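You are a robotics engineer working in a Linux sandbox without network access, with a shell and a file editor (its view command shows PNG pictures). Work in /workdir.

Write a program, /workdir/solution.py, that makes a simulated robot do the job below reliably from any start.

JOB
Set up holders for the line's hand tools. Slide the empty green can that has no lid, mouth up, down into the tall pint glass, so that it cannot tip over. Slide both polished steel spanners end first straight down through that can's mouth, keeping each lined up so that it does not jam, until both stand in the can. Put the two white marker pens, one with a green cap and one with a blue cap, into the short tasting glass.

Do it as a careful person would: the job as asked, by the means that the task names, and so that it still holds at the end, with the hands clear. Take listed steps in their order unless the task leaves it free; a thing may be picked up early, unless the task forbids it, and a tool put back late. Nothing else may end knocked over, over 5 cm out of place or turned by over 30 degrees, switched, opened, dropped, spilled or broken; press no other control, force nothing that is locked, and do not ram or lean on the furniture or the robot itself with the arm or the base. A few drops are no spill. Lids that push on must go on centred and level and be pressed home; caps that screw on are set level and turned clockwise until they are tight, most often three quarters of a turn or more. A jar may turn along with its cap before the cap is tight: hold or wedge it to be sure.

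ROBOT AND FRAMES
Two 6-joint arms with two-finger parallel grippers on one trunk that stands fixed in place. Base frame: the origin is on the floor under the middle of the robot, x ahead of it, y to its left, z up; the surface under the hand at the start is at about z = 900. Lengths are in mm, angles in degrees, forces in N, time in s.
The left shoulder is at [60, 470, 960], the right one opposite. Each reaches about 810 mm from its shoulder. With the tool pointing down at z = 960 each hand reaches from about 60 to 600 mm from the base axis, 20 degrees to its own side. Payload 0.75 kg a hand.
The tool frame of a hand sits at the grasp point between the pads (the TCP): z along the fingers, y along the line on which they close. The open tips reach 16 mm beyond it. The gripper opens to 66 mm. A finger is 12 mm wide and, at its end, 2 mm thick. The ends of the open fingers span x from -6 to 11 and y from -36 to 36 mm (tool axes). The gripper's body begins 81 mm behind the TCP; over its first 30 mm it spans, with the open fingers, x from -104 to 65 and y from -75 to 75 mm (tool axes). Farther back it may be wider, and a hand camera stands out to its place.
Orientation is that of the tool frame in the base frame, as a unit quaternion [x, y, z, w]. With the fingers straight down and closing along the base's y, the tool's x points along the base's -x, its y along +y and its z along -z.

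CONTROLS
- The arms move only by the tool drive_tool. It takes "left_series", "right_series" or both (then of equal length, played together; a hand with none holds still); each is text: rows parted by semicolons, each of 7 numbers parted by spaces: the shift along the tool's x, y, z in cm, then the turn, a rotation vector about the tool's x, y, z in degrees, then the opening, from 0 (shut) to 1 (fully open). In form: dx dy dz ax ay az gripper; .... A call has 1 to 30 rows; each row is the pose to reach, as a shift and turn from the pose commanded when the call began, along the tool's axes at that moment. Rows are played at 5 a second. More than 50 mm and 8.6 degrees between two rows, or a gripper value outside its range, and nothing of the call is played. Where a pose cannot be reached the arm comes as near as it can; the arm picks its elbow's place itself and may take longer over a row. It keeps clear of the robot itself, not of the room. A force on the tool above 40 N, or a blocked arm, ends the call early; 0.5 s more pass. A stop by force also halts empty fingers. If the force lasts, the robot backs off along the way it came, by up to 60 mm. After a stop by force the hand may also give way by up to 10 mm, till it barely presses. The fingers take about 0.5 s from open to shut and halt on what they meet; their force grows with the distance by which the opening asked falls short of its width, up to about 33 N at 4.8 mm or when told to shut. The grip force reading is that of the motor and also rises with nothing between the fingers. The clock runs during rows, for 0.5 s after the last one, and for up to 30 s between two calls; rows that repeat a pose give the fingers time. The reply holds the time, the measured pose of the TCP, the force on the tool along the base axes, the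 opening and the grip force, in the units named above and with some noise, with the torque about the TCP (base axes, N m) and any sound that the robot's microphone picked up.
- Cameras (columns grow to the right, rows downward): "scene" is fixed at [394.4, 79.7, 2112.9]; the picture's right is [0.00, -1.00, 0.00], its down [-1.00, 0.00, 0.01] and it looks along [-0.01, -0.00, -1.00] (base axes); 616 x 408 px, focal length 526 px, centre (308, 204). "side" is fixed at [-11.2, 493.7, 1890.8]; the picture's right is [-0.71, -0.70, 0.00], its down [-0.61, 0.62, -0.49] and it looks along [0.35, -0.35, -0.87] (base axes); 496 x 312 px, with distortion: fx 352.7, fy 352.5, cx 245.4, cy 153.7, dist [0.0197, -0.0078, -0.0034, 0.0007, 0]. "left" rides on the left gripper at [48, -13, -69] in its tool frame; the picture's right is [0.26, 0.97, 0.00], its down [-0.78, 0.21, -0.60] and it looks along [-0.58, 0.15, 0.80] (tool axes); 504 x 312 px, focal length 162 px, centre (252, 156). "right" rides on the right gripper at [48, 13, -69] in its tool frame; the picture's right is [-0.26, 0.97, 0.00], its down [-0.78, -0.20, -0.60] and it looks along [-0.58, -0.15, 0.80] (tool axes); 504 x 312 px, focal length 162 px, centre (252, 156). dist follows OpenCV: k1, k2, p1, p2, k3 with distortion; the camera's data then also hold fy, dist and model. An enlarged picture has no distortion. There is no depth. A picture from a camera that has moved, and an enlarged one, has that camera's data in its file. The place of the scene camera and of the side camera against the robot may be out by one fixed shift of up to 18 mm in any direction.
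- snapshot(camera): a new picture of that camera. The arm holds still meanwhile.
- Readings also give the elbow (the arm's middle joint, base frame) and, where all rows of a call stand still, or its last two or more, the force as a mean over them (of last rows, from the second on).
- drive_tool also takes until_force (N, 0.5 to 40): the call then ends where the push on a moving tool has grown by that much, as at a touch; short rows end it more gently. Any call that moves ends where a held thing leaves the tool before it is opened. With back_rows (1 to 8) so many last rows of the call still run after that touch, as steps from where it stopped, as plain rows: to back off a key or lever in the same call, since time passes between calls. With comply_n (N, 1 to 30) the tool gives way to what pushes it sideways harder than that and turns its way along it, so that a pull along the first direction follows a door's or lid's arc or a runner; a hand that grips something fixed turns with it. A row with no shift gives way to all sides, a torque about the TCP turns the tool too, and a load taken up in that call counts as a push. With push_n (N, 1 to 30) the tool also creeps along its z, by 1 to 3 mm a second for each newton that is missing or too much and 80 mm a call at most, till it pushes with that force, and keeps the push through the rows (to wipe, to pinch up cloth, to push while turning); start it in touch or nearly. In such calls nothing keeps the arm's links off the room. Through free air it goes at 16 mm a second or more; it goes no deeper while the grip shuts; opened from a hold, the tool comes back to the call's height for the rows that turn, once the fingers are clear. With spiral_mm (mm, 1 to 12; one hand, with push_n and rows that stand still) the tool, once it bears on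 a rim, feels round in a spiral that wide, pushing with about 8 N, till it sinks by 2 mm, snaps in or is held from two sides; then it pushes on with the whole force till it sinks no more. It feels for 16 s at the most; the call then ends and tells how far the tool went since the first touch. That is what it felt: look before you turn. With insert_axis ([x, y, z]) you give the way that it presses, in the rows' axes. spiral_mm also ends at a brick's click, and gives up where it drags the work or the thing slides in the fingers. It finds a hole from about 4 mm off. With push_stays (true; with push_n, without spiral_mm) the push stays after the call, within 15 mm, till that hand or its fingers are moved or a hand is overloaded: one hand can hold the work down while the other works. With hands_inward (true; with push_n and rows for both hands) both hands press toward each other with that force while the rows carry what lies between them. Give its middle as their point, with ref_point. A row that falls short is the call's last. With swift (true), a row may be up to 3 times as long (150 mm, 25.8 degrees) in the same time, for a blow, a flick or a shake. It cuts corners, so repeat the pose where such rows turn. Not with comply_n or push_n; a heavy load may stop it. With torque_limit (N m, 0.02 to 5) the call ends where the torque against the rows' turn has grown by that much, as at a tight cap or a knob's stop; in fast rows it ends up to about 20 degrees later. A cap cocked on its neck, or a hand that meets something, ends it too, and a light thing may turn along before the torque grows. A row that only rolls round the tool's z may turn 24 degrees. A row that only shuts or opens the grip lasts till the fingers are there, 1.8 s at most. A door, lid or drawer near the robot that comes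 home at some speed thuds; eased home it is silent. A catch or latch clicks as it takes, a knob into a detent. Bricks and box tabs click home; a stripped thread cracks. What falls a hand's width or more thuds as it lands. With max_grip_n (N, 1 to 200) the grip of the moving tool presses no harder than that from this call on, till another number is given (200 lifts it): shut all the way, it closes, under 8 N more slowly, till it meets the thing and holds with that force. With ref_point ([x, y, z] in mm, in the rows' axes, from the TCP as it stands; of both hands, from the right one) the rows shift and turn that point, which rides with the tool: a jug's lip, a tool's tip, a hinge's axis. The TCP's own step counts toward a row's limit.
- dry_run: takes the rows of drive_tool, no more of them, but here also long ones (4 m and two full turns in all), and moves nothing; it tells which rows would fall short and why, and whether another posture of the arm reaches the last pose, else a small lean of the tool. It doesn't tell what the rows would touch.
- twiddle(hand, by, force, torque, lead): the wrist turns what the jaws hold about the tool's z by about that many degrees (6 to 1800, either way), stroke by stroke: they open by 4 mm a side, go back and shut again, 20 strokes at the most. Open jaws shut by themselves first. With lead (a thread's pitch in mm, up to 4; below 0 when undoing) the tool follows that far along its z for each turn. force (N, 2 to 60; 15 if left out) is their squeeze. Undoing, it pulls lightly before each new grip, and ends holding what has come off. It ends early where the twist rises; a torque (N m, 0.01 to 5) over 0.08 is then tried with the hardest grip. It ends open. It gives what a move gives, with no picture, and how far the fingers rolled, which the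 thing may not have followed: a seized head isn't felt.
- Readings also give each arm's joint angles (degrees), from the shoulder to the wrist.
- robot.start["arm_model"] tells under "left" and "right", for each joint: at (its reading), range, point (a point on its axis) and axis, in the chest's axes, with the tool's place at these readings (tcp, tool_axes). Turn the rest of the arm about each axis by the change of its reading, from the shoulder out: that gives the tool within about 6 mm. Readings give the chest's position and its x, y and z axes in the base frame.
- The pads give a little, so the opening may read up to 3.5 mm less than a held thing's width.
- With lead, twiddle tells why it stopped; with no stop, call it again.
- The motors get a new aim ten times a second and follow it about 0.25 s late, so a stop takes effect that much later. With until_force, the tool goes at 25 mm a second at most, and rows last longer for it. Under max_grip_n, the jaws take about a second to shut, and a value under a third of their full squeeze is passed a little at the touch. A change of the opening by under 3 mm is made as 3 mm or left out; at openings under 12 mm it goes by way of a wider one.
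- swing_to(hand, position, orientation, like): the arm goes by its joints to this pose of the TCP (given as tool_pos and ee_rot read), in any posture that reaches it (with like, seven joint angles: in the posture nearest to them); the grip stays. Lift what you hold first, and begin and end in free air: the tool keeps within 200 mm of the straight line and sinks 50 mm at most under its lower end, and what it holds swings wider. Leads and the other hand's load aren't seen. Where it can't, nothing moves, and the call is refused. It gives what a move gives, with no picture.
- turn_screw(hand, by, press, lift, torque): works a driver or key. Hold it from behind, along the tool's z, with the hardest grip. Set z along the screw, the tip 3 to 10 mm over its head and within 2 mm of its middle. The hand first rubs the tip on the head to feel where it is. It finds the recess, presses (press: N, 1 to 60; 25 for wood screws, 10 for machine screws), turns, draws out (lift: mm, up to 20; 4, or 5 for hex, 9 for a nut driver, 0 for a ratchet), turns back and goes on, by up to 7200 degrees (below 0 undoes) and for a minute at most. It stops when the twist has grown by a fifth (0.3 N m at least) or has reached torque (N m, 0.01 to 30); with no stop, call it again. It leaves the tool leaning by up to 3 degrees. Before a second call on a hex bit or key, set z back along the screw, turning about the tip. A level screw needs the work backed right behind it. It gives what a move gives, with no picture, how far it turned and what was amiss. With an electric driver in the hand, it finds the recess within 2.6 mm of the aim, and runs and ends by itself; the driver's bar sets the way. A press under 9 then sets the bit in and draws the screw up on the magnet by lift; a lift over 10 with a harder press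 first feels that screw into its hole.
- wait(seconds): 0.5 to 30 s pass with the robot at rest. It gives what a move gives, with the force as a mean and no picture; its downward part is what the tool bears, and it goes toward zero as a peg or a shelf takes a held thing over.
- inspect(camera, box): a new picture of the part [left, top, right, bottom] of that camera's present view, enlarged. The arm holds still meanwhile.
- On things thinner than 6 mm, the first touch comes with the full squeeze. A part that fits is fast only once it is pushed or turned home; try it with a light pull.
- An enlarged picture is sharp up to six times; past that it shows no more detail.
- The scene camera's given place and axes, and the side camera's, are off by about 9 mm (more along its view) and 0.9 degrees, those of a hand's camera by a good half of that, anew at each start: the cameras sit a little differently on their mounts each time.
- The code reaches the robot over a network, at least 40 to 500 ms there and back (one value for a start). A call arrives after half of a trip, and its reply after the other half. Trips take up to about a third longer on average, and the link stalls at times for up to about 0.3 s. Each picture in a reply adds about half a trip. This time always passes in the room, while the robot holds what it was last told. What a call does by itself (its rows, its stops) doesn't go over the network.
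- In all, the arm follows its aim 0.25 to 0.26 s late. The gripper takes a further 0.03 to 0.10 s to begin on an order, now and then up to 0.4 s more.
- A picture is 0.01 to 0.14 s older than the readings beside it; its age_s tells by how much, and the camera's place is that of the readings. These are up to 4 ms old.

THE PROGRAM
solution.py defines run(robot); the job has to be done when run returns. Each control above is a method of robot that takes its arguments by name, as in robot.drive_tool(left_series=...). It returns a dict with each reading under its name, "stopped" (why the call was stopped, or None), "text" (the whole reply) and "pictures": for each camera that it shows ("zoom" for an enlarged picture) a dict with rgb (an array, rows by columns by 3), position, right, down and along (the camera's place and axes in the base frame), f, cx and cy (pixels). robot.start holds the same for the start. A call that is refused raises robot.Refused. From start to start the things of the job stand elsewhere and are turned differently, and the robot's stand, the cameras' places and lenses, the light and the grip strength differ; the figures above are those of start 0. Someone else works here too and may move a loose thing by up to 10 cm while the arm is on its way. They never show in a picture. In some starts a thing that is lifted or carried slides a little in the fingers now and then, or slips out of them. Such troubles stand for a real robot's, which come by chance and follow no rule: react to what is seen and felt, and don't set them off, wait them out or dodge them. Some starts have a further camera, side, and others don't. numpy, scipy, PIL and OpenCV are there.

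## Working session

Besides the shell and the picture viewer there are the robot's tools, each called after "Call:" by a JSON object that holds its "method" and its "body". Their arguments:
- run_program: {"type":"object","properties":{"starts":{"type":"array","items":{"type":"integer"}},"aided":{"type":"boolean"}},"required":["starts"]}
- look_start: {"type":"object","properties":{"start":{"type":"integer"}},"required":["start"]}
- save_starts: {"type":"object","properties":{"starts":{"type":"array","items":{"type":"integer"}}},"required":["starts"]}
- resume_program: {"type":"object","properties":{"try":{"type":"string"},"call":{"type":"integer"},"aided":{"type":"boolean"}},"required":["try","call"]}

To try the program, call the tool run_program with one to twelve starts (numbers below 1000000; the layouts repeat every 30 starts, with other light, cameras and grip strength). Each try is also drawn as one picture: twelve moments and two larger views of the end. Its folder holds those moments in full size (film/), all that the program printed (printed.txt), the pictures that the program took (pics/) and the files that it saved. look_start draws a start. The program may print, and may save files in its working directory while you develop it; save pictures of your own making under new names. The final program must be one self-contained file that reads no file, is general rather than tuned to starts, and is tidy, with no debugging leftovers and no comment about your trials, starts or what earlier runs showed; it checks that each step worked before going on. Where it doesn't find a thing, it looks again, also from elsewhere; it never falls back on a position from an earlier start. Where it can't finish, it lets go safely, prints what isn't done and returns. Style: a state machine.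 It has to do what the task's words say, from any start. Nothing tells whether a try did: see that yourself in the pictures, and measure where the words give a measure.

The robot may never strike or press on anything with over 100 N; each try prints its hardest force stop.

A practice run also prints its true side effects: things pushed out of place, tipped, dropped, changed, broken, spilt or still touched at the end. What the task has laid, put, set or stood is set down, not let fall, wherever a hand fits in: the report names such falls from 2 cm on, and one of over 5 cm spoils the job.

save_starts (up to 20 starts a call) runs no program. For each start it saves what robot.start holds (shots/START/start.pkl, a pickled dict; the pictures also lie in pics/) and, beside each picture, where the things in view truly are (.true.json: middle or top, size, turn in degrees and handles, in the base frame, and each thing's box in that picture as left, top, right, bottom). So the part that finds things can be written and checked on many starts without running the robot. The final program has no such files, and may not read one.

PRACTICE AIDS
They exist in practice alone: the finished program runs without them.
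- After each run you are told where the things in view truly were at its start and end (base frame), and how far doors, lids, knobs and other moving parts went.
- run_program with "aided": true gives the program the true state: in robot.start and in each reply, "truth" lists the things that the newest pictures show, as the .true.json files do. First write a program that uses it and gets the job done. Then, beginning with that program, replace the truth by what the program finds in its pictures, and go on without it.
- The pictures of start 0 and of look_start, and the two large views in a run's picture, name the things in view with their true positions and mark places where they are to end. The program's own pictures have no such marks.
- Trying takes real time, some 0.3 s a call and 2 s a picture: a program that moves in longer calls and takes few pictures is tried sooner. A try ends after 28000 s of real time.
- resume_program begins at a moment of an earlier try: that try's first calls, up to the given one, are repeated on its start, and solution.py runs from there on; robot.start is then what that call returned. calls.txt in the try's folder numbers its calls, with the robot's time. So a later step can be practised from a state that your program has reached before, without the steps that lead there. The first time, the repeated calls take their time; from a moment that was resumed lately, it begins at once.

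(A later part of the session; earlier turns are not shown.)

View /workdir/view/a.png

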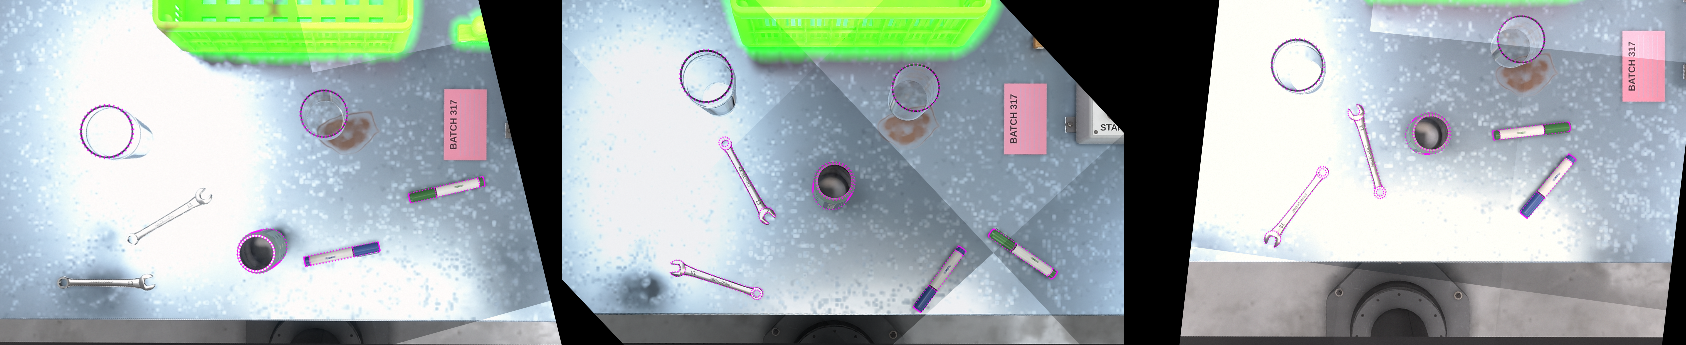

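```bash
cd /workdir; ls; wc -l src/* dev/*.py
```

```text
dev
exp
pics
runs
shots
solution.py
src
start0
view
   13 src/00_head.py
  137 src/10_geometry.py
  244 src/20_arm.py
  180 src/30_cameras.py
  138 src/40_things.py
  206 src/50_vision.py
  126 src/55_bench.py
  237 src/60_planner.py
   65 dev/ba.py
   53 dev/base0.py
    1 dev/cal.py
   53 dev/caltest.py
   24 dev/draw.py
   32 dev/dyn.py
   46 dev/fitbox.py
   44 dev/harness.py
   24 dev/lag.py
   14 dev/load.py
   13 dev/mkcal.py
   11 dev/mont.py
   17 dev/ortho.py
   25 dev/ov.py
   23 dev/plantest.py
   10 dev/show.py
   15 dev/summ.py
   75 dev/tex.py
   13 dev/truthlib.py
 1839 total
```

```bash
cd /workdir; cat src/00_head.py src/10_geometry.py src/20_arm.py
```

```text
"""Sets up tool holders: can into pint glass, spanners into the can, pens into the tasting glass."""

import bisect
import copy
import itertools
import math
from dataclasses import dataclass

import cv2
import numpy as np
from scipy.optimize import least_squares
from scipy.spatial.transform import Rotation

# ---------------------------------------------------------------- geometry

EX, EY, UP = np.eye(3)
CUBE = np.array(list(itertools.product((-1.0, 1.0), repeat=3)))
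TABLE = 900.0


def unit(v):
    v = np.asarray(v, float)
    return v / np.linalg.norm(v, axis=-1, keepdims=True)


def turn(axis, degrees):
    """Matrix of a turn about a unit axis."""
    x, y, z = axis
    c, s = math.cos(math.radians(degrees)), math.sin(math.radians(degrees))
    k = 1 - c
    return np.array([[c + x * x * k, x * y * k - z * s, x * z * k + y * s],
                     [x * y * k + z * s, c + y * y * k, y * z * k - x * s],
                     [x * z * k - y * s, y * z * k + x * s, c + z * z * k]])


def spin(vector):
    """Matrix of a rotation vector in degrees."""
    angle = math.sqrt(vector[0] ** 2 + vector[1] ** 2 + vector[2] ** 2)
    return turn(np.asarray(vector) / angle, angle) if angle > 1e-9 else np.eye(3)


def spin_of(matrix):
    return Rotation.from_matrix(matrix).as_rotvec(degrees=True)


def pose(position=(0, 0, 0), axes=None):
    matrix = np.eye(4)
    matrix[:3, 3] = position
    if axes is not None:
        matrix[:3, :3] = axes
    return matrix


def inverse(frame):
    return pose(-frame[:3, :3].T @ frame[:3, 3], frame[:3, :3].T)


def place(frame, points):
    """Points of a frame in the frame's parent."""
    return np.asarray(points, float) @ frame[:3, :3].T + frame[:3, 3]


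def shifted(frame, shift):
    return pose(frame[:3, 3] + shift, frame[:3, :3])


def nudge(six):
    """Small pose from a shift and a rotation vector."""
    return pose(six[:3], spin(six[3:]))


def blend(a, b, share):
    """Pose on the straight way from a to b."""
    swivel = spin(spin_of(a[:3, :3] @ b[:3, :3].T) * (1 - share))
    return pose(a[:3, 3] + (b[:3, 3] - a[:3, 3]) * share, swivel @ b[:3, :3])


def heading(degrees):
    return np.array([math.cos(math.radians(degrees)), math.sin(math.radians(degrees)), 0.0])


def bearing(v):
    return math.degrees(math.atan2(v[1], v[0]))


def wrap(degrees):
    return (degrees + 180) % 360 - 180


def angle_between(a, b):
    return math.degrees(math.acos(np.clip(unit(a) @ unit(b), -1, 1)))


def tool_axes(yaw, pitch, roll=0.0):
    """Fingers raised by pitch from straight down toward the heading yaw."""
    return turn(UP, yaw) @ turn(EY, 180 - pitch) @ turn(UP, roll)


class View:
    """A picture with the pose of its camera (axes: right, down, along)."""

    def __init__(self, rgb, frame, f, centre):
        self.rgb, self.frame, self.f, self.centre = rgb, frame, f, np.asarray(centre, float)

    @classmethod
    def of(cls, picture):
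        axes = np.column_stack([picture["right"], picture["down"], picture["along"]])
        frame = pose(picture["position"], Rotation.from_matrix(axes).as_matrix())
        return cls(picture["rgb"], frame, picture["f"], (picture["cx"], picture["cy"]))

    @property
    def eye(self):
        return self.frame[:3, 3]

    @property
    def size(self):
        return np.array(self.rgb.shape[1::-1], float)

    def moved(self, frame):
        other = copy.copy(self)
        other.frame = frame
        return other

    def project(self, points):
        local = (np.asarray(points, float) - self.eye) @ self.frame[:3, :3]
        return self.centre + self.f * local[..., :2] / np.maximum(local[..., 2:], 1e-3)

    def depth(self, points):
        return (points - self.eye) @ self.frame[:3, 2]

    def rays(self, pixels):
        flat = (np.asarray(pixels, float) - self.centre) / self.f
        return flat @ self.frame[:3, :2].T + self.frame[:3, 2]

    def on_level(self, pixels, z):
        rays = self.rays(pixels)
        return self.eye + rays * (z - self.eye[2]) / rays[..., 2:]

    def sample(self, image, points):
        """Values of an image of this view where a grid of points shows; 0 outside."""
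        pixels = np.clip(self.project(points) - 0.5, -9, 9999).astype(np.float32)
        return cv2.remap(image, pixels[..., 0], pixels[..., 1], cv2.INTER_LINEAR)


def level_grid(low, high, step, z):
    """Points of a level rectangle; rows run along x, columns along y."""
    x, y = np.meshgrid(np.arange(low[0], high[0], step), np.arange(low[1], high[1], step), indexing="ij")
    return np.stack([x, y, np.full_like(x, z)], -1)


# -------------------------------------------------------------------- arms

class Trouble(Exception):
    """A step did not go as it should."""


JOINTS = [0, 1, 3, 4, 5, 6]                     # readings that belong to the six joints
WRIST_TO_TOOL = turn(EY, 90)
FRICTION = np.array([0.10, 0.88, 0.32, 0.12, 0.17, 0.22])   # degrees that a moving joint trails
GIVE = np.array([0.0, 0.225, 0.10, 0.5, 0.5, 0.0])          # degrees of sag for a N m
ERROR_SPREAD = np.array([2.5] * 6 + [1.5, 1.5, 1.5, 0.15, 0.15, 0.01] + [3, 3, 6] + [0.45] * 3)


class Arm:
    """One arm. Poses are true poses; joint angles are those that the motors read."""

    def __init__(self, robot, name):
        self.robot, self.name = robot, name
        model = robot.start["arm_model"][name]
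        points = np.array(model["point"]) + robot.start["chest position"]
        axes, at = np.array(model["axis"]), np.array(model["at"])
        tcp = np.array(model["tcp"]) + robot.start["chest position"]
        upper, fore = points[3] - points[1], points[5] - points[3]
        self.shoulder = points[1]
        self.side = math.copysign(1, self.shoulder[1])
        self.lengths = [np.linalg.norm(v) for v in (upper, fore, tcp - points[5])]
        self.crank = math.degrees(math.atan2(upper[0], upper[2])) - at[1]
        self.signs = np.sign([axes[0, 2], 1, 1, axes[4] @ fore, 1, axes[6] @ (tcp - points[5])])
        self.limits = np.array(model["range"])[JOINTS]
        self.errors = np.zeros(len(ERROR_SPREAD))   # joint offsets, shoulder mount, camera mount
        self.read(robot.start)
        self.goal, self.command = self.q.copy(), self.read_pose(self.q)
        self.home = self.q.copy()
        self.direction = np.zeros(6)
        self.lead = np.array([-FRICTION, FRICTION])  # of each joint's command, going down and going up
        self.grip, self.load, self.lost = 1.0, 0.0, False
        self.lens = View.of(robot.start["pictures"][name])
        self.camera = inverse(self.command) @ self.lens.frame

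    # kinematics

    def links(self, q):
        """Elbow, wrist and tool pose of the ideal arm."""
        a = q * self.signs
        waist = turn(UP, a[0])
        elbow = self.shoulder + waist @ turn(EY, a[1] + self.crank)[:, 2] * self.lengths[0]
        fore = waist @ turn(EY, a[1] + a[2] - 90)
        wrist = elbow + fore[:, 0] * self.lengths[1]
        axes = fore @ turn(EX, a[3]) @ turn(EY, a[4]) @ turn(EX, a[5]) @ WRIST_TO_TOOL
        return elbow, wrist, pose(wrist + axes[:, 2] * self.lengths[2], axes)

    def read_pose(self, q):
        return self.links(q)[2]

    def mount(self, errors):
        return pose(self.shoulder) @ nudge(errors[6:12]) @ pose(-self.shoulder)

    def pose_at(self, q, errors=None):
        errors = self.errors if errors is None else errors
        return self.mount(errors) @ self.read_pose(q + errors[:6])

    def camera_frame(self, q, read_frame, errors=None):
        """True pose of the hand's camera, from the pose that came with its picture."""
        errors = self.errors if errors is None else errors
        return self.pose_at(q, errors) @ inverse(self.read_pose(q)) @ read_frame @ nudge(errors[12:])

    def posture(self, goal, margin=3.0):
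        """The joint angles that reach a pose, or None. The wrist is always bent to the same side."""
        goal = inverse(self.mount(self.errors)) @ goal
        upper, fore, hand = self.lengths
        w = goal[:3, 3] - goal[:3, 2] * hand - self.shoulder
        reach = np.linalg.norm(w)
        if not 150 < reach < upper + fore - 4 - margin:
            return None
        lean = math.degrees(math.atan2(math.hypot(w[0], w[1]), w[2])
                            - math.acos((upper ** 2 + reach ** 2 - fore ** 2) / (2 * upper * reach)))
        bend = math.degrees(math.acos((reach ** 2 - upper ** 2 - fore ** 2) / (2 * upper * fore)))
        m = (turn(UP, bearing(w)) @ turn(EY, lean + bend - 90)).T @ goal[:3, :3] @ WRIST_TO_TOOL.T
        wrist = np.degrees([math.atan2(m[1, 0], -m[2, 0]), math.acos(np.clip(m[0, 0], -1, 1)), math.atan2(m[0, 1], m[0, 2])])
        q = np.array([bearing(w), lean - self.crank, bend + self.crank, *wrist]) * self.signs - self.errors[:6]
        within = np.all(q > self.limits[:, 0] + margin) and np.all(q < self.limits[:, 1] - margin)
        return q if within and min(q[4], wrist[1]) > 2 * margin else None

    def through(self, q, goals, step, margin=3.0):
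        """Postures along straight ways from a posture through some poses, or None."""
        path, begin = [q], self.pose_at(q)
        for goal in goals:
            count = max(1, math.ceil(np.linalg.norm(goal[:3, 3] - begin[:3, 3]) / step),
                        math.ceil(np.linalg.norm(spin_of(goal[:3, :3] @ begin[:3, :3].T)) * 3 / step))
            for i in range(1, count + 1):
                path.append(self.posture(goal if i == count else blend(begin, goal, i / count), margin))
                if path[-1] is None or np.abs(path[-1] - path[-2]).max() > 60:
                    return None
            begin = goal
        return path[1:]

    def sag(self, q):
        """Degrees by which gravity holds each joint off its command."""
        elbow, wrist, tool = self.links(q)
        a = q * self.signs
        fore = turn(UP, a[0]) @ turn(EY, a[1] + a[2] - 90)
        hinges = {1: (self.shoulder, fore[:, 1]), 2: (elbow, fore[:, 1]),
                  3: (wrist, fore[:, 0] * self.signs[3]), 4: (wrist, fore @ turn(EX, a[3])[:, 1])}
        masses = [((self.shoulder + elbow) / 2, 0.8, 1), ((elbow + wrist) / 2, 0.75, 2),
                  (0.6 * wrist + 0.4 * tool[:3, 3], 0.75, 4), (tool[:3, 3], self.load, 4)]
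        torque = np.zeros(6)
        for j, (point, axis) in hinges.items():
            lever = sum(mass * (centre - point) for centre, mass, last in masses if last >= j)
            torque[j] = 0.00981 * (lever[0] * axis[1] - lever[1] * axis[0])
        return GIVE * torque

    def strain(self, q):
        """Grows where the arm is imprecise: stretched out, with a straight wrist, near a joint's end."""
        reach = np.linalg.norm(self.links(q)[1] - self.shoulder)
        wrist = min(q[4], q[4] + self.errors[4])
        room = min((q - self.limits[:, 0]).min(), (self.limits[:, 1] - q).min())
        return max(0, (reach - 555) / 20) ** 2 + max(0, (16 - wrist) / 7) ** 2 + max(0, (8 - room) / 4) ** 2

    # readings and moves

    def read(self, reply):
        self.q = np.array(reply[self.name + "_joint angles"])[JOINTS]
        self.opening = reply[self.name + "_opening"]
        self.stopped = reply["stopped"]
        tcp = self.read_pose(self.q)[:3, 3]
        slope = np.array([self.read_pose(self.q + step)[:3, 3] - tcp for step in np.eye(6)[:3]]).T
        self.q[:3] += np.linalg.solve(slope.T @ slope + 0.3 * np.eye(3), slope.T @ (reply[self.name + "_tool_pos"] - tcp))

    @property
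    def pose(self):
        return self.pose_at(self.q)

    @property
    def eye_frame(self):
        return self.pose @ self.camera @ nudge(self.errors[12:])

    def wait(self, seconds=0.5):
        self.read(self.robot.wait(seconds=seconds))

    def aim(self, q, direction):
        """The pose to command so that the soft joints come to q, moving in that direction."""
        q = q - self.sag(q) + self.lead.mean(0) + direction * (self.lead[1] - self.lead[0]) / 2
        return self.read_pose(np.clip(q, self.limits[:, 0] + 0.5, self.limits[:, 1] - 0.5))

    def let_be(self):
        """Makes the place where the arm has got to its goal."""
        self.goal, self.direction = self.q.copy(), np.zeros(6)

    def take_stock(self):
        """Rows are steps from the last command, which a stop leaves unknown: this gives the arm a known one."""
        self.wait()
        self.let_be()
        self.command = self.aim(self.q, self.direction)
        try:
            self.read(self.robot.swing_to(hand=self.name, position=self.command[:3, 3].tolist(),
                                          orientation=Rotation.from_matrix(self.command[:3, :3]).as_quat().tolist(),
                                          like=np.insert(self.q, 2, 0).tolist()))
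            self.lost = bool(self.stopped)
        except self.robot.Refused:
            self.lost = True

    def play(self, aims, **options):
        """Drives through poses of the ideal arm, in as many rows and calls as it takes."""
        rows, last = [], self.command
        for aim in aims:
            way = inverse(last) @ aim
            count = max(1, math.ceil(np.linalg.norm(way[:3, 3]) / 45),
                        math.ceil(np.linalg.norm(spin_of(way[:3, :3])) / 8))
            rows += [blend(last, aim, (i + 1) / count) for i in range(count)]
            last = aim
        for first in range(0, len(rows), 30):
            batch = rows[first:first + 30]
            steps = [inverse(self.command) @ row for row in batch]
            series = ";".join(" ".join(f"{x:.4f}" for x in (*(step[:3, 3] / 10), *spin_of(step[:3, :3]), self.grip))
                              for step in steps)
            try:
                self.read(self.robot.drive_tool(**{self.name + "_series": series}, **options))
            except self.robot.Refused as refusal:
                raise Trouble(f"a move of the {self.name} arm was refused: {refusal}") from None
            if self.stopped:
                self.lost = True
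                raise Trouble(f"the {self.name} arm was stopped: {self.stopped}")
            self.command = batch[-1]

    def follow(self, path):
        """Goes through closely spaced postures, leading each joint by its friction, then eases off."""
        aims, last = [], self.q
        for q in path:
            self.direction = np.where(np.abs(q - last) > 0.04, np.sign(q - last), 0.0)
            aims.append(self.aim(q, self.direction))
            last = q
        self.goal = last
        self.play(aims + [aims[-1]] * 2 + [self.aim(last, 0.5 * self.direction)])

    def swing(self, stops, pace=1.0):
        """Goes by the joints from posture to posture, easing in and out."""
        self.lead = np.array([-FRICTION, FRICTION])
        fine = np.vstack([self.q] + [np.linspace(a, b, 13)[1:] for a, b in zip([self.q] + stops, stops)])
        poses = [self.read_pose(q) for q in fine]
        efforts = [max(np.linalg.norm(b[:3, 3] - a[:3, 3]) / 40, np.linalg.norm(spin_of(b[:3, :3] @ a[:3, :3].T)) / 7.5,
                       np.abs(r - q).max() / 12) for a, b, q, r in zip(poses, poses[1:], fine, fine[1:])]
        done = np.append(0, np.cumsum(efforts))
        count = math.ceil(done[-1] / pace) + 3
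        speeds = np.minimum(1, np.minimum(np.arange(1, count + 1), np.arange(count, 0, -1)) / 3)
        marks = np.cumsum(speeds) / speeds.sum() * done[-1]
        self.follow(np.column_stack([np.interp(marks, done, joint) for joint in fine.T]))
        if np.linalg.norm(self.miss()) > 25 or np.abs(self.goal - self.q).max() > 25:
            self.lost = True
            raise Trouble(f"the {self.name} arm did not get where it was sent")

    def rest(self):
        """Takes the lead off the joints, so that they do not creep on."""
        self.direction = np.zeros(6)
        self.play([self.aim(self.goal, self.direction)])

    def miss(self, point=(0, 0, 0)):
        """What a point of the tool's frame still lacks of its goal."""
        return place(self.pose_at(self.goal), point) - place(self.pose, point)

    def settle(self, within=1.0, point=(0, 0, 0), tries=5):
        """Corrects in free air till a point of the tool is that near its goal; tells whether it is."""
        for _ in range(tries):
            if np.linalg.norm(self.miss(point)) < within:
                return True
            gap = self.goal - self.q
            for row, way in enumerate((-1, 1)):
                self.lead[row] += np.where(self.direction == way, np.clip(0.6 * gap, -0.4, 0.4), 0.0)
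            self.direction = np.where(np.abs(gap) > [0.05, 0.05, 0.06, 0.2, 0.12, 0.2], np.sign(gap), 0.0)
            self.play([self.aim(self.goal, self.direction)] * 3 + [self.aim(self.goal, 0.5 * self.direction)])
        return np.linalg.norm(self.miss(point)) < within

    def glide(self, *goals, step=15.0):
        """Moves the tool straight from pose to pose, by step mm in a row."""
        path = self.through(self.goal, goals, step, margin=1.0)
        if path is None:
            raise Trouble(f"the {self.name} arm cannot go straight on from here")
        self.follow(path)

    def set_grip(self, width, force=200):
        """Opens to a width in mm, or shuts with that force when the width is 0."""
        self.grip = min(width / 66, 1.0)
        self.play([self.command] * (7 if width == 0 else 3), max_grip_n=force)
```

```bash
cd /workdir; cat src/30_cameras.py src/40_things.py
```

```text
# ------------------------------------------------- cameras and calibration

WORK_LOW, WORK_HIGH = np.array([200.0, -490.0]), np.array([820.0, 520.0])
SCENE_SPREAD = np.array([12, 12, 15, 0.7, 0.7, 0.7])
CALIBRATION_POSTURES = np.array([[35, 10, 65, -5, 100, 10], [30, 25, 45, 25, 95, 30], [30, 15, 65, 35, 75, 145],
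                                 [30, 0, 85, 35, 70, 135], [45, -8, 88, 0, 80, -75], [60, 15, 65, -10, 60, -145],
                                 [60, 20, 60, -50, 105, -130], [50, 30, 40, -40, 110, -140]], float)
SEARCH_POSTURES = np.array([[30, 5, 52, 0, 105, 0], [5, -5, 55, 0, 95, 160], [40, 10, 45, 0, 85, 160]], float)
GRAIN_GRID = level_grid(WORK_LOW, WORK_HIGH, 1.5, TABLE)


def grain_map(view):
    """The speckle of the bench seen from above, evened out in contrast, and where it is usable."""
    detail = view.f / abs(view.eye[2] - TABLE) * 1.5
    rgb = cv2.GaussianBlur(view.rgb, (0, 0), max(0.3, 0.35 * detail))
    rgb = view.sample(rgb, GRAIN_GRID).astype(np.float32)
    grey = rgb @ np.float32([0.5, 0.35, 0.15])
    usable = ((grey > 80) & (rgb[..., 2] > rgb[..., 0] - 12)).astype(np.uint8)
    usable = cv2.erode(usable, np.ones((5, 5), np.uint8)).astype(np.float32)

    def mean(image, sigma):
        return cv2.GaussianBlur(image * usable, (0, 0), sigma) / (cv2.GaussianBlur(usable, (0, 0), sigma) + 1e-3)

    grain = (mean(grey, 1.0) - mean(grey, 4.0)) * usable
    return np.clip(grain / np.sqrt(mean(grain ** 2, 7.0) + 1.0), -2.5, 2.5), usable


def peak_offset(before, at, after):
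    curve = before - 2 * at + after
    return 0.5 * (before - after) / curve if curve < 0 else 0.0


def match_grain(reference, view, reach, half=20):
    """Patches of bench in a view: their pixels, and where they lie in the reference map.

    The speckle turns from light to dark near glare, so either sign of the correlation counts."""
    grain, usable = grain_map(view)
    padded = cv2.copyMakeBorder(reference, reach, reach, reach, reach, cv2.BORDER_CONSTANT, value=0)
    side = 2 * half + 1
    energy = cv2.boxFilter(padded ** 2, -1, (side, side), normalize=False) + 0.1 * side ** 2
    seen, known = [], []
    for i, j in itertools.product(range(half, grain.shape[0] - half, half), range(half, grain.shape[1] - half, half)):
        window = np.s_[i - half:i + half + 1, j - half:j + half + 1]
        patch = grain[window]
        if usable[window].mean() < 0.75 or patch.std() < 0.35:
            continue
        fit = cv2.matchTemplate(padded[i - half:i + half + 1 + 2 * reach, j - half:j + half + 1 + 2 * reach],
                                patch, cv2.TM_CCORR)
        fit = np.abs(fit) / np.sqrt((patch ** 2).sum() * energy[i:i + 2 * reach + 1, j:j + 2 * reach + 1])
        u, v = np.unravel_index(fit.argmax(), fit.shape)
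        if fit[u, v] > 0.35 and min(u, v) > 0 and max(u, v) < 2 * reach:
            shift = [u - reach + peak_offset(*fit[u - 1:u + 2, v]), v - reach + peak_offset(*fit[u, v - 1:v + 2]), 0]
            seen.append(GRAIN_GRID[i, j])
            known.append(GRAIN_GRID[i, j] + 1.5 * np.array(shift))
    return view.project(np.reshape(seen, (-1, 3))), np.reshape(known, (-1, 3))


def register(reference, view, reaches):
    """Lays a hand's picture on the reference map; gives the pixels and bench points that agree."""
    weight = np.diag([0.05] * 3 + [0.12] * 3)
    chance = np.random.default_rng(0)
    error = np.zeros(6)
    for reach in reaches:
        pixels, points = match_grain(reference, view.moved(view.frame @ nudge(error)), reach)
        if len(points) < 12:
            return pixels[:0], points[:0]

        def misfit(x):
            return (view.moved(view.frame @ nudge(x)).on_level(pixels, TABLE) - points)[:, :2]

        if reach > 10:
            now = misfit(error)
            slope = np.stack([(misfit(error + d) - now) / 0.01 for d in np.eye(6) * 0.01], -1)
            picks = [chance.choice(len(points), 3, replace=False) for _ in range(300)]
            steps = [np.linalg.lstsq(np.vstack([*slope[k], weight]), -np.append(now[k], weight @ error), rcond=None)[0]
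                     for k in picks]
            error = error + max(steps, key=lambda s: np.maximum(0, 36 - ((now + slope @ s) ** 2).sum(1)).sum())
        error = least_squares(lambda x: np.append(misfit(x), weight @ x), error, loss="cauchy", f_scale=1.5).x
    agree = np.linalg.norm(misfit(error), axis=1) < 3
    if agree.sum() < max(12, 0.6 * len(agree)):
        agree[:] = False
    return pixels[agree], points[agree]


class Cameras:
    """Takes pictures, and gives them the true poses of their cameras once it is calibrated."""

    def __init__(self, robot, arms):
        self.robot, self.arms = robot, arms
        self.lens = View.of(robot.start["pictures"]["scene"])
        self.errors = np.zeros(6)

    def scene_frame(self, errors=None):
        return self.lens.frame @ nudge(self.errors if errors is None else errors)

    def enlarge(self, camera, box):
        """A picture of a part of a camera's view. Enlarged pictures are free of distortion."""
        return View.of(self.robot.inspect(camera=camera, box=[round(float(x)) for x in box])["pictures"]["zoom"])

    @staticmethod
    def box_around(lens, points, most):
        pixels = lens.project(points)
        low, high = np.clip(pixels.min(0), 0, lens.size), np.clip(pixels.max(0), 0, lens.size)
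        half = lens.size / 2 * np.clip(((high - low) / lens.size).max(), 1 / most, 1)
        middle = np.clip((low + high) / 2, half, lens.size - half)
        return np.append(middle - half, middle + half)

    def scene_of(self, points):
        """The overhead picture of some points, as large as they allow."""
        frame = self.scene_frame()
        return self.enlarge("scene", self.box_around(self.lens.moved(frame), points, 5)).moved(frame)

    def mosaic(self, camera, lens, times=3):
        """All that a camera sees of the work area, blended from enlarged tiles that overlap a little."""
        size = tuple(int(x) for x in lens.size * times)
        total = np.zeros((*size[::-1], 4), np.float32)
        wanted = np.clip(lens.project(level_grid(WORK_LOW, WORK_HIGH, 20.0, TABLE + 60).reshape(-1, 3)), 0, lens.size)
        tile = lens.size / 2.8
        low = np.minimum(wanted.min(0), lens.size - tile)
        high = np.maximum(wanted.max(0), low + tile)
        for corner in itertools.product(*map(np.linspace, low, high - tile, np.ceil((high - low - 12) / (tile - 12)).astype(int))):
            if np.all((wanted > corner) & (wanted < corner + tile), axis=1).any():
                part = self.enlarge(camera, [*corner, *(corner + tile)])
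                ramps = [np.minimum(np.arange(n) + 0.1, np.arange(n)[::-1] + 0.1).clip(0, 40) for n in part.rgb.shape[:2]]
                weighted = np.float32(np.dstack([part.rgb, np.ones(part.rgb.shape[:2])]) * np.outer(*ramps)[..., None])
                scale = lens.f * times / part.f
                shift = lens.centre * times - 0.5 - (part.centre - 0.5) * scale
                total += cv2.warpAffine(weighted, np.column_stack([np.eye(2) * scale, shift]), size, flags=cv2.INTER_CUBIC)
        canvas = np.uint8(np.clip(total[..., :3] / np.maximum(total[..., 3:], 1e-3), 0, 255))
        return View(canvas, lens.frame, lens.f * times, lens.centre * times)

    def overview(self, arm=None):
        """The work area as the overhead camera sees it, or as the camera of an arm does."""
        if arm:
            return self.mosaic(arm.name, arm.lens.moved(arm.eye_frame))
        return self.mosaic("scene", self.lens.moved(self.scene_frame()))

    def hand_of(self, arm, points, most=4.0):
        """The picture that a hand's camera has of some points."""
        view = self.enlarge(arm.name, self.box_around(arm.lens.moved(arm.eye_frame), points, most))
        return view.moved(arm.camera_frame(arm.q, view.frame))

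    def glimpse(self, arm):
        """A whole picture of a hand's camera, with what it takes to place it once the arm is calibrated."""
        return arm, arm.q, self.enlarge(arm.name, [0, 0, *arm.lens.size])

    def calibrate(self, overview, glimpses):
        """Fits the errors of joints and camera mounts, so that the hands see the bench as the overview does.

        Gives the glimpses that agree with the fit."""
        reference = grain_map(overview)[0]
        spread = np.concatenate([SCENE_SPREAD] + [ERROR_SPREAD] * len(self.arms))
        x = np.concatenate([self.errors] + [arm.errors for arm in self.arms])

        def frame(x, glimpse):
            arm, q, raw = glimpse
            return arm.camera_frame(q, raw.frame, x[6:].reshape(len(self.arms), -1)[self.arms.index(arm)])

        def misfits(x):
            scene = overview.moved(self.scene_frame(x[:6]))
            return [glimpse[2].moved(frame(x, glimpse)).project(scene.on_level(overhead, TABLE)) - pixels
                    for glimpse, pixels, overhead in matches]

        for reaches in ((36, 7, 3), (14, 4)):
            matches = []
            for glimpse in glimpses:
                guess = overview.frame @ inverse(self.scene_frame(x[:6])) @ frame(x, glimpse)
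                pixels, points = register(reference, glimpse[2].moved(guess), reaches)
                if len(points):
                    matches.append((glimpse, pixels, overview.project(points)))
            if not matches:
                return []
            x = least_squares(lambda x: np.append(np.concatenate(misfits(x)), x / spread), x,
                              x_scale=spread, loss="soft_l1", f_scale=0.7, max_nfev=15).x
        self.errors = x[:6]
        for arm, errors in zip(self.arms, x[6:].reshape(len(self.arms), -1)):
            arm.errors = errors
        return [match[0] for match, misfit in zip(matches, misfits(x)) if np.median(np.linalg.norm(misfit, axis=1)) < 1.2]


# -------------------------------------------------------- things and hands

@dataclass(frozen=True, eq=False)
class Kind:
    name: str
    length: float
    radius: float
    bore: float = 0.0       # radius of a holder's mouth
    floor: float = 0.0      # how high over a holder's foot its contents come to rest


CAN = Kind("can", 154.0, 33.0, bore=26.5, floor=4.0)
PINT = Kind("pint glass", 150.0, 43.5, bore=39.0, floor=47.0)
TASTING = Kind("tasting glass", 92.0, 39.0, bore=36.0, floor=12.0)
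SPANNER = Kind("spanner", 174.0, 15.0)
PEN = Kind("pen", 135.0, 9.0)
HOLDER_FOR = {CAN: PINT, SPANNER: CAN, PEN: TASTING}    # in the order of the job
COUNT = {PINT: 1, TASTING: 1, CAN: 1, SPANNER: 2, PEN: 2}
LYING_HEIGHT = {CAN: 33.0, SPANNER: 4.5, PEN: 9.0}
RING_HEAD, OPEN_HEAD = (-76.5, 0.0), (73.3, 1.6)    # middles of a spanner's heads


def axes_along(axis, across):
    """Axes with x along one direction and z as near as can be to another."""
    y = unit(np.cross(across, axis))
    return np.column_stack([axis, y, np.cross(axis, y)])


class Thing:
    """A thing at a pose. Its x axis points to its mouth, its cap or its open jaw."""

    def __init__(self, kind, frame):
        self.kind, self.frame = kind, frame

    @classmethod
    def standing(cls, kind, xy, foot=TABLE):
        return cls(kind, pose([xy[0], xy[1], foot + kind.length / 2], axes_along(UP, EX)))

    @classmethod
    def lying(cls, kind, xy, yaw):
        return cls(kind, pose([xy[0], xy[1], TABLE + LYING_HEIGHT[kind]], turn(UP, yaw)))

    @property
    def centre(self):
        return self.frame[:3, 3]

    @property
    def axis(self):
        return self.frame[:3, 0]

    @property
    def upright(self):
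        return abs(self.axis[2]) > 0.7

    def end(self, sign=1):
        return self.centre + sign * self.kind.length / 2 * self.axis

    def moved(self, frame):
        """The same thing, carried along by a change of frame."""
        return Thing(self.kind, frame @ self.frame)

    @property
    def foot(self):
        return self.end(-math.copysign(1, self.axis[2]))

    def holds(self, thing):
        """Whether a thing's foot is well down in this holder."""
        height, *aside = place(inverse(self.frame), thing.foot)
        return height < self.kind.length / 2 - 35 and math.hypot(*aside) < self.kind.bore + 3 and thing.upright

    def half_width(self, along):
        if self.kind is SPANNER:
            return np.interp(along, [-70, -62, 50, 66], [10.6, 7, 8, 15.5])
        return np.full_like(along, self.kind.radius)

    def distance(self, points):
        """How far points lie outside the bar, rod or tube that holds the thing."""
        x, y, z = np.moveaxis((points - self.centre) @ self.frame[:3, :3], -1, 0)
        if self.kind is SPANNER:
            gaps = [np.abs(y) - self.half_width(x), np.abs(z) - LYING_HEIGHT[SPANNER]]
        else:
            gaps = [np.maximum(np.hypot(y, z) - self.kind.radius, (self.kind.bore or -99) - np.hypot(y, z))]
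        gaps = np.array(gaps + [np.abs(x) - self.kind.length / 2])
        return np.linalg.norm(np.maximum(gaps, 0), axis=0) + np.minimum(gaps.max(0), 0)

    def skin(self):
        along, angle = np.meshgrid(np.linspace(-0.5, 0.5, 9) * self.kind.length, np.arange(8) * math.pi / 4)
        thickness = LYING_HEIGHT.get(self.kind, self.kind.radius)
        return place(self.frame, np.dstack([along, self.half_width(along) * np.cos(angle), thickness * np.sin(angle)]).reshape(-1, 3))


TIP_Z, TIP_EDGES, EDGE_SLOPES = 15.5, (-2.5, 7.5), (-0.445, 0.21)
TIP = np.array([np.mean(TIP_EDGES), 0.0, TIP_Z])
HAND_BODY = np.array([(x, y, z) for xs, ys, zs in [
    ((-32, 32), (-75, -38, 0, 38, 75), (-75, -111)),        # rail
    ((32, 65), (-25, 25), (-66, -105)),                     # camera
    ((-70, -104), (-25, 25), (-81,)),                       # camera bracket
    ((-124, -70), (-25, 25), (-125,)),
    ((-35, 35), (-35, 35), (-150, -200))] for x in xs for y in ys for z in zs], float)


def finger_points(opening):
    """Points on the edges of both fingers, in the tool's frame."""
    back = np.array([0, 4, 8, 13, 18, 23, 28, 34, 40, 47, 55, 65, 75.0])
    return np.concatenate([np.column_stack([edge + slope * back, side * (opening / 2 + thick + flare * back), TIP_Z - back])
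                           for edge, slope in zip(TIP_EDGES, EDGE_SLOPES) for side in (-1, 1)
                           for thick, flare in ((0, 0.08), (2.5, 0.3))])


def arm_points(arm, q, tool_points):
    """Points of the forearm and of a set that rides with the tool, at a posture."""
    elbow, wrist, tool = arm.links(q + arm.errors[:6])
    forearm = wrist + np.outer([0.2, 0.45, 0.7], elbow - wrist) - 35 * UP
    return place(arm.mount(arm.errors), np.vstack([place(tool, tool_points), forearm]))


def arm_screens(arm):
    """Point clouds whose hulls cover the arm as it stands; the first two are the fingers."""
    elbow, wrist, _ = arm.links(arm.q + arm.errors[:6])
    fingers = finger_points(arm.opening + 2)
    hand = [fingers[fingers[:, 1] * side > 0] for side in (-1, 1)] + [HAND_BODY[:20], HAND_BODY[20:28], HAND_BODY[28:]]
    links = [np.vstack([a + 35 * CUBE, b + 35 * CUBE]) for a, b in ((wrist, elbow), (elbow, arm.shoulder))]
    return [place(arm.pose, part) for part in hand] + [place(arm.mount(arm.errors), link) for link in links]


class Hold:
    """How a thing sits in the fingers; top is the sign of the end that is to be uppermost."""

    def __init__(self, thing, tool, top):
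        self.thing, self.top = thing.moved(inverse(tool)), top
        self.foot, self.up = self.thing.end(-top), top * self.thing.axis

    def tool_pose(self, foot, up, yaw):
        """The pose that stands the thing on a point, along a direction, with the fingers heading yaw."""
        axes = axes_along(up, heading(yaw)) @ axes_along(self.up, UP).T
        return pose(foot - axes @ self.foot, axes)
```

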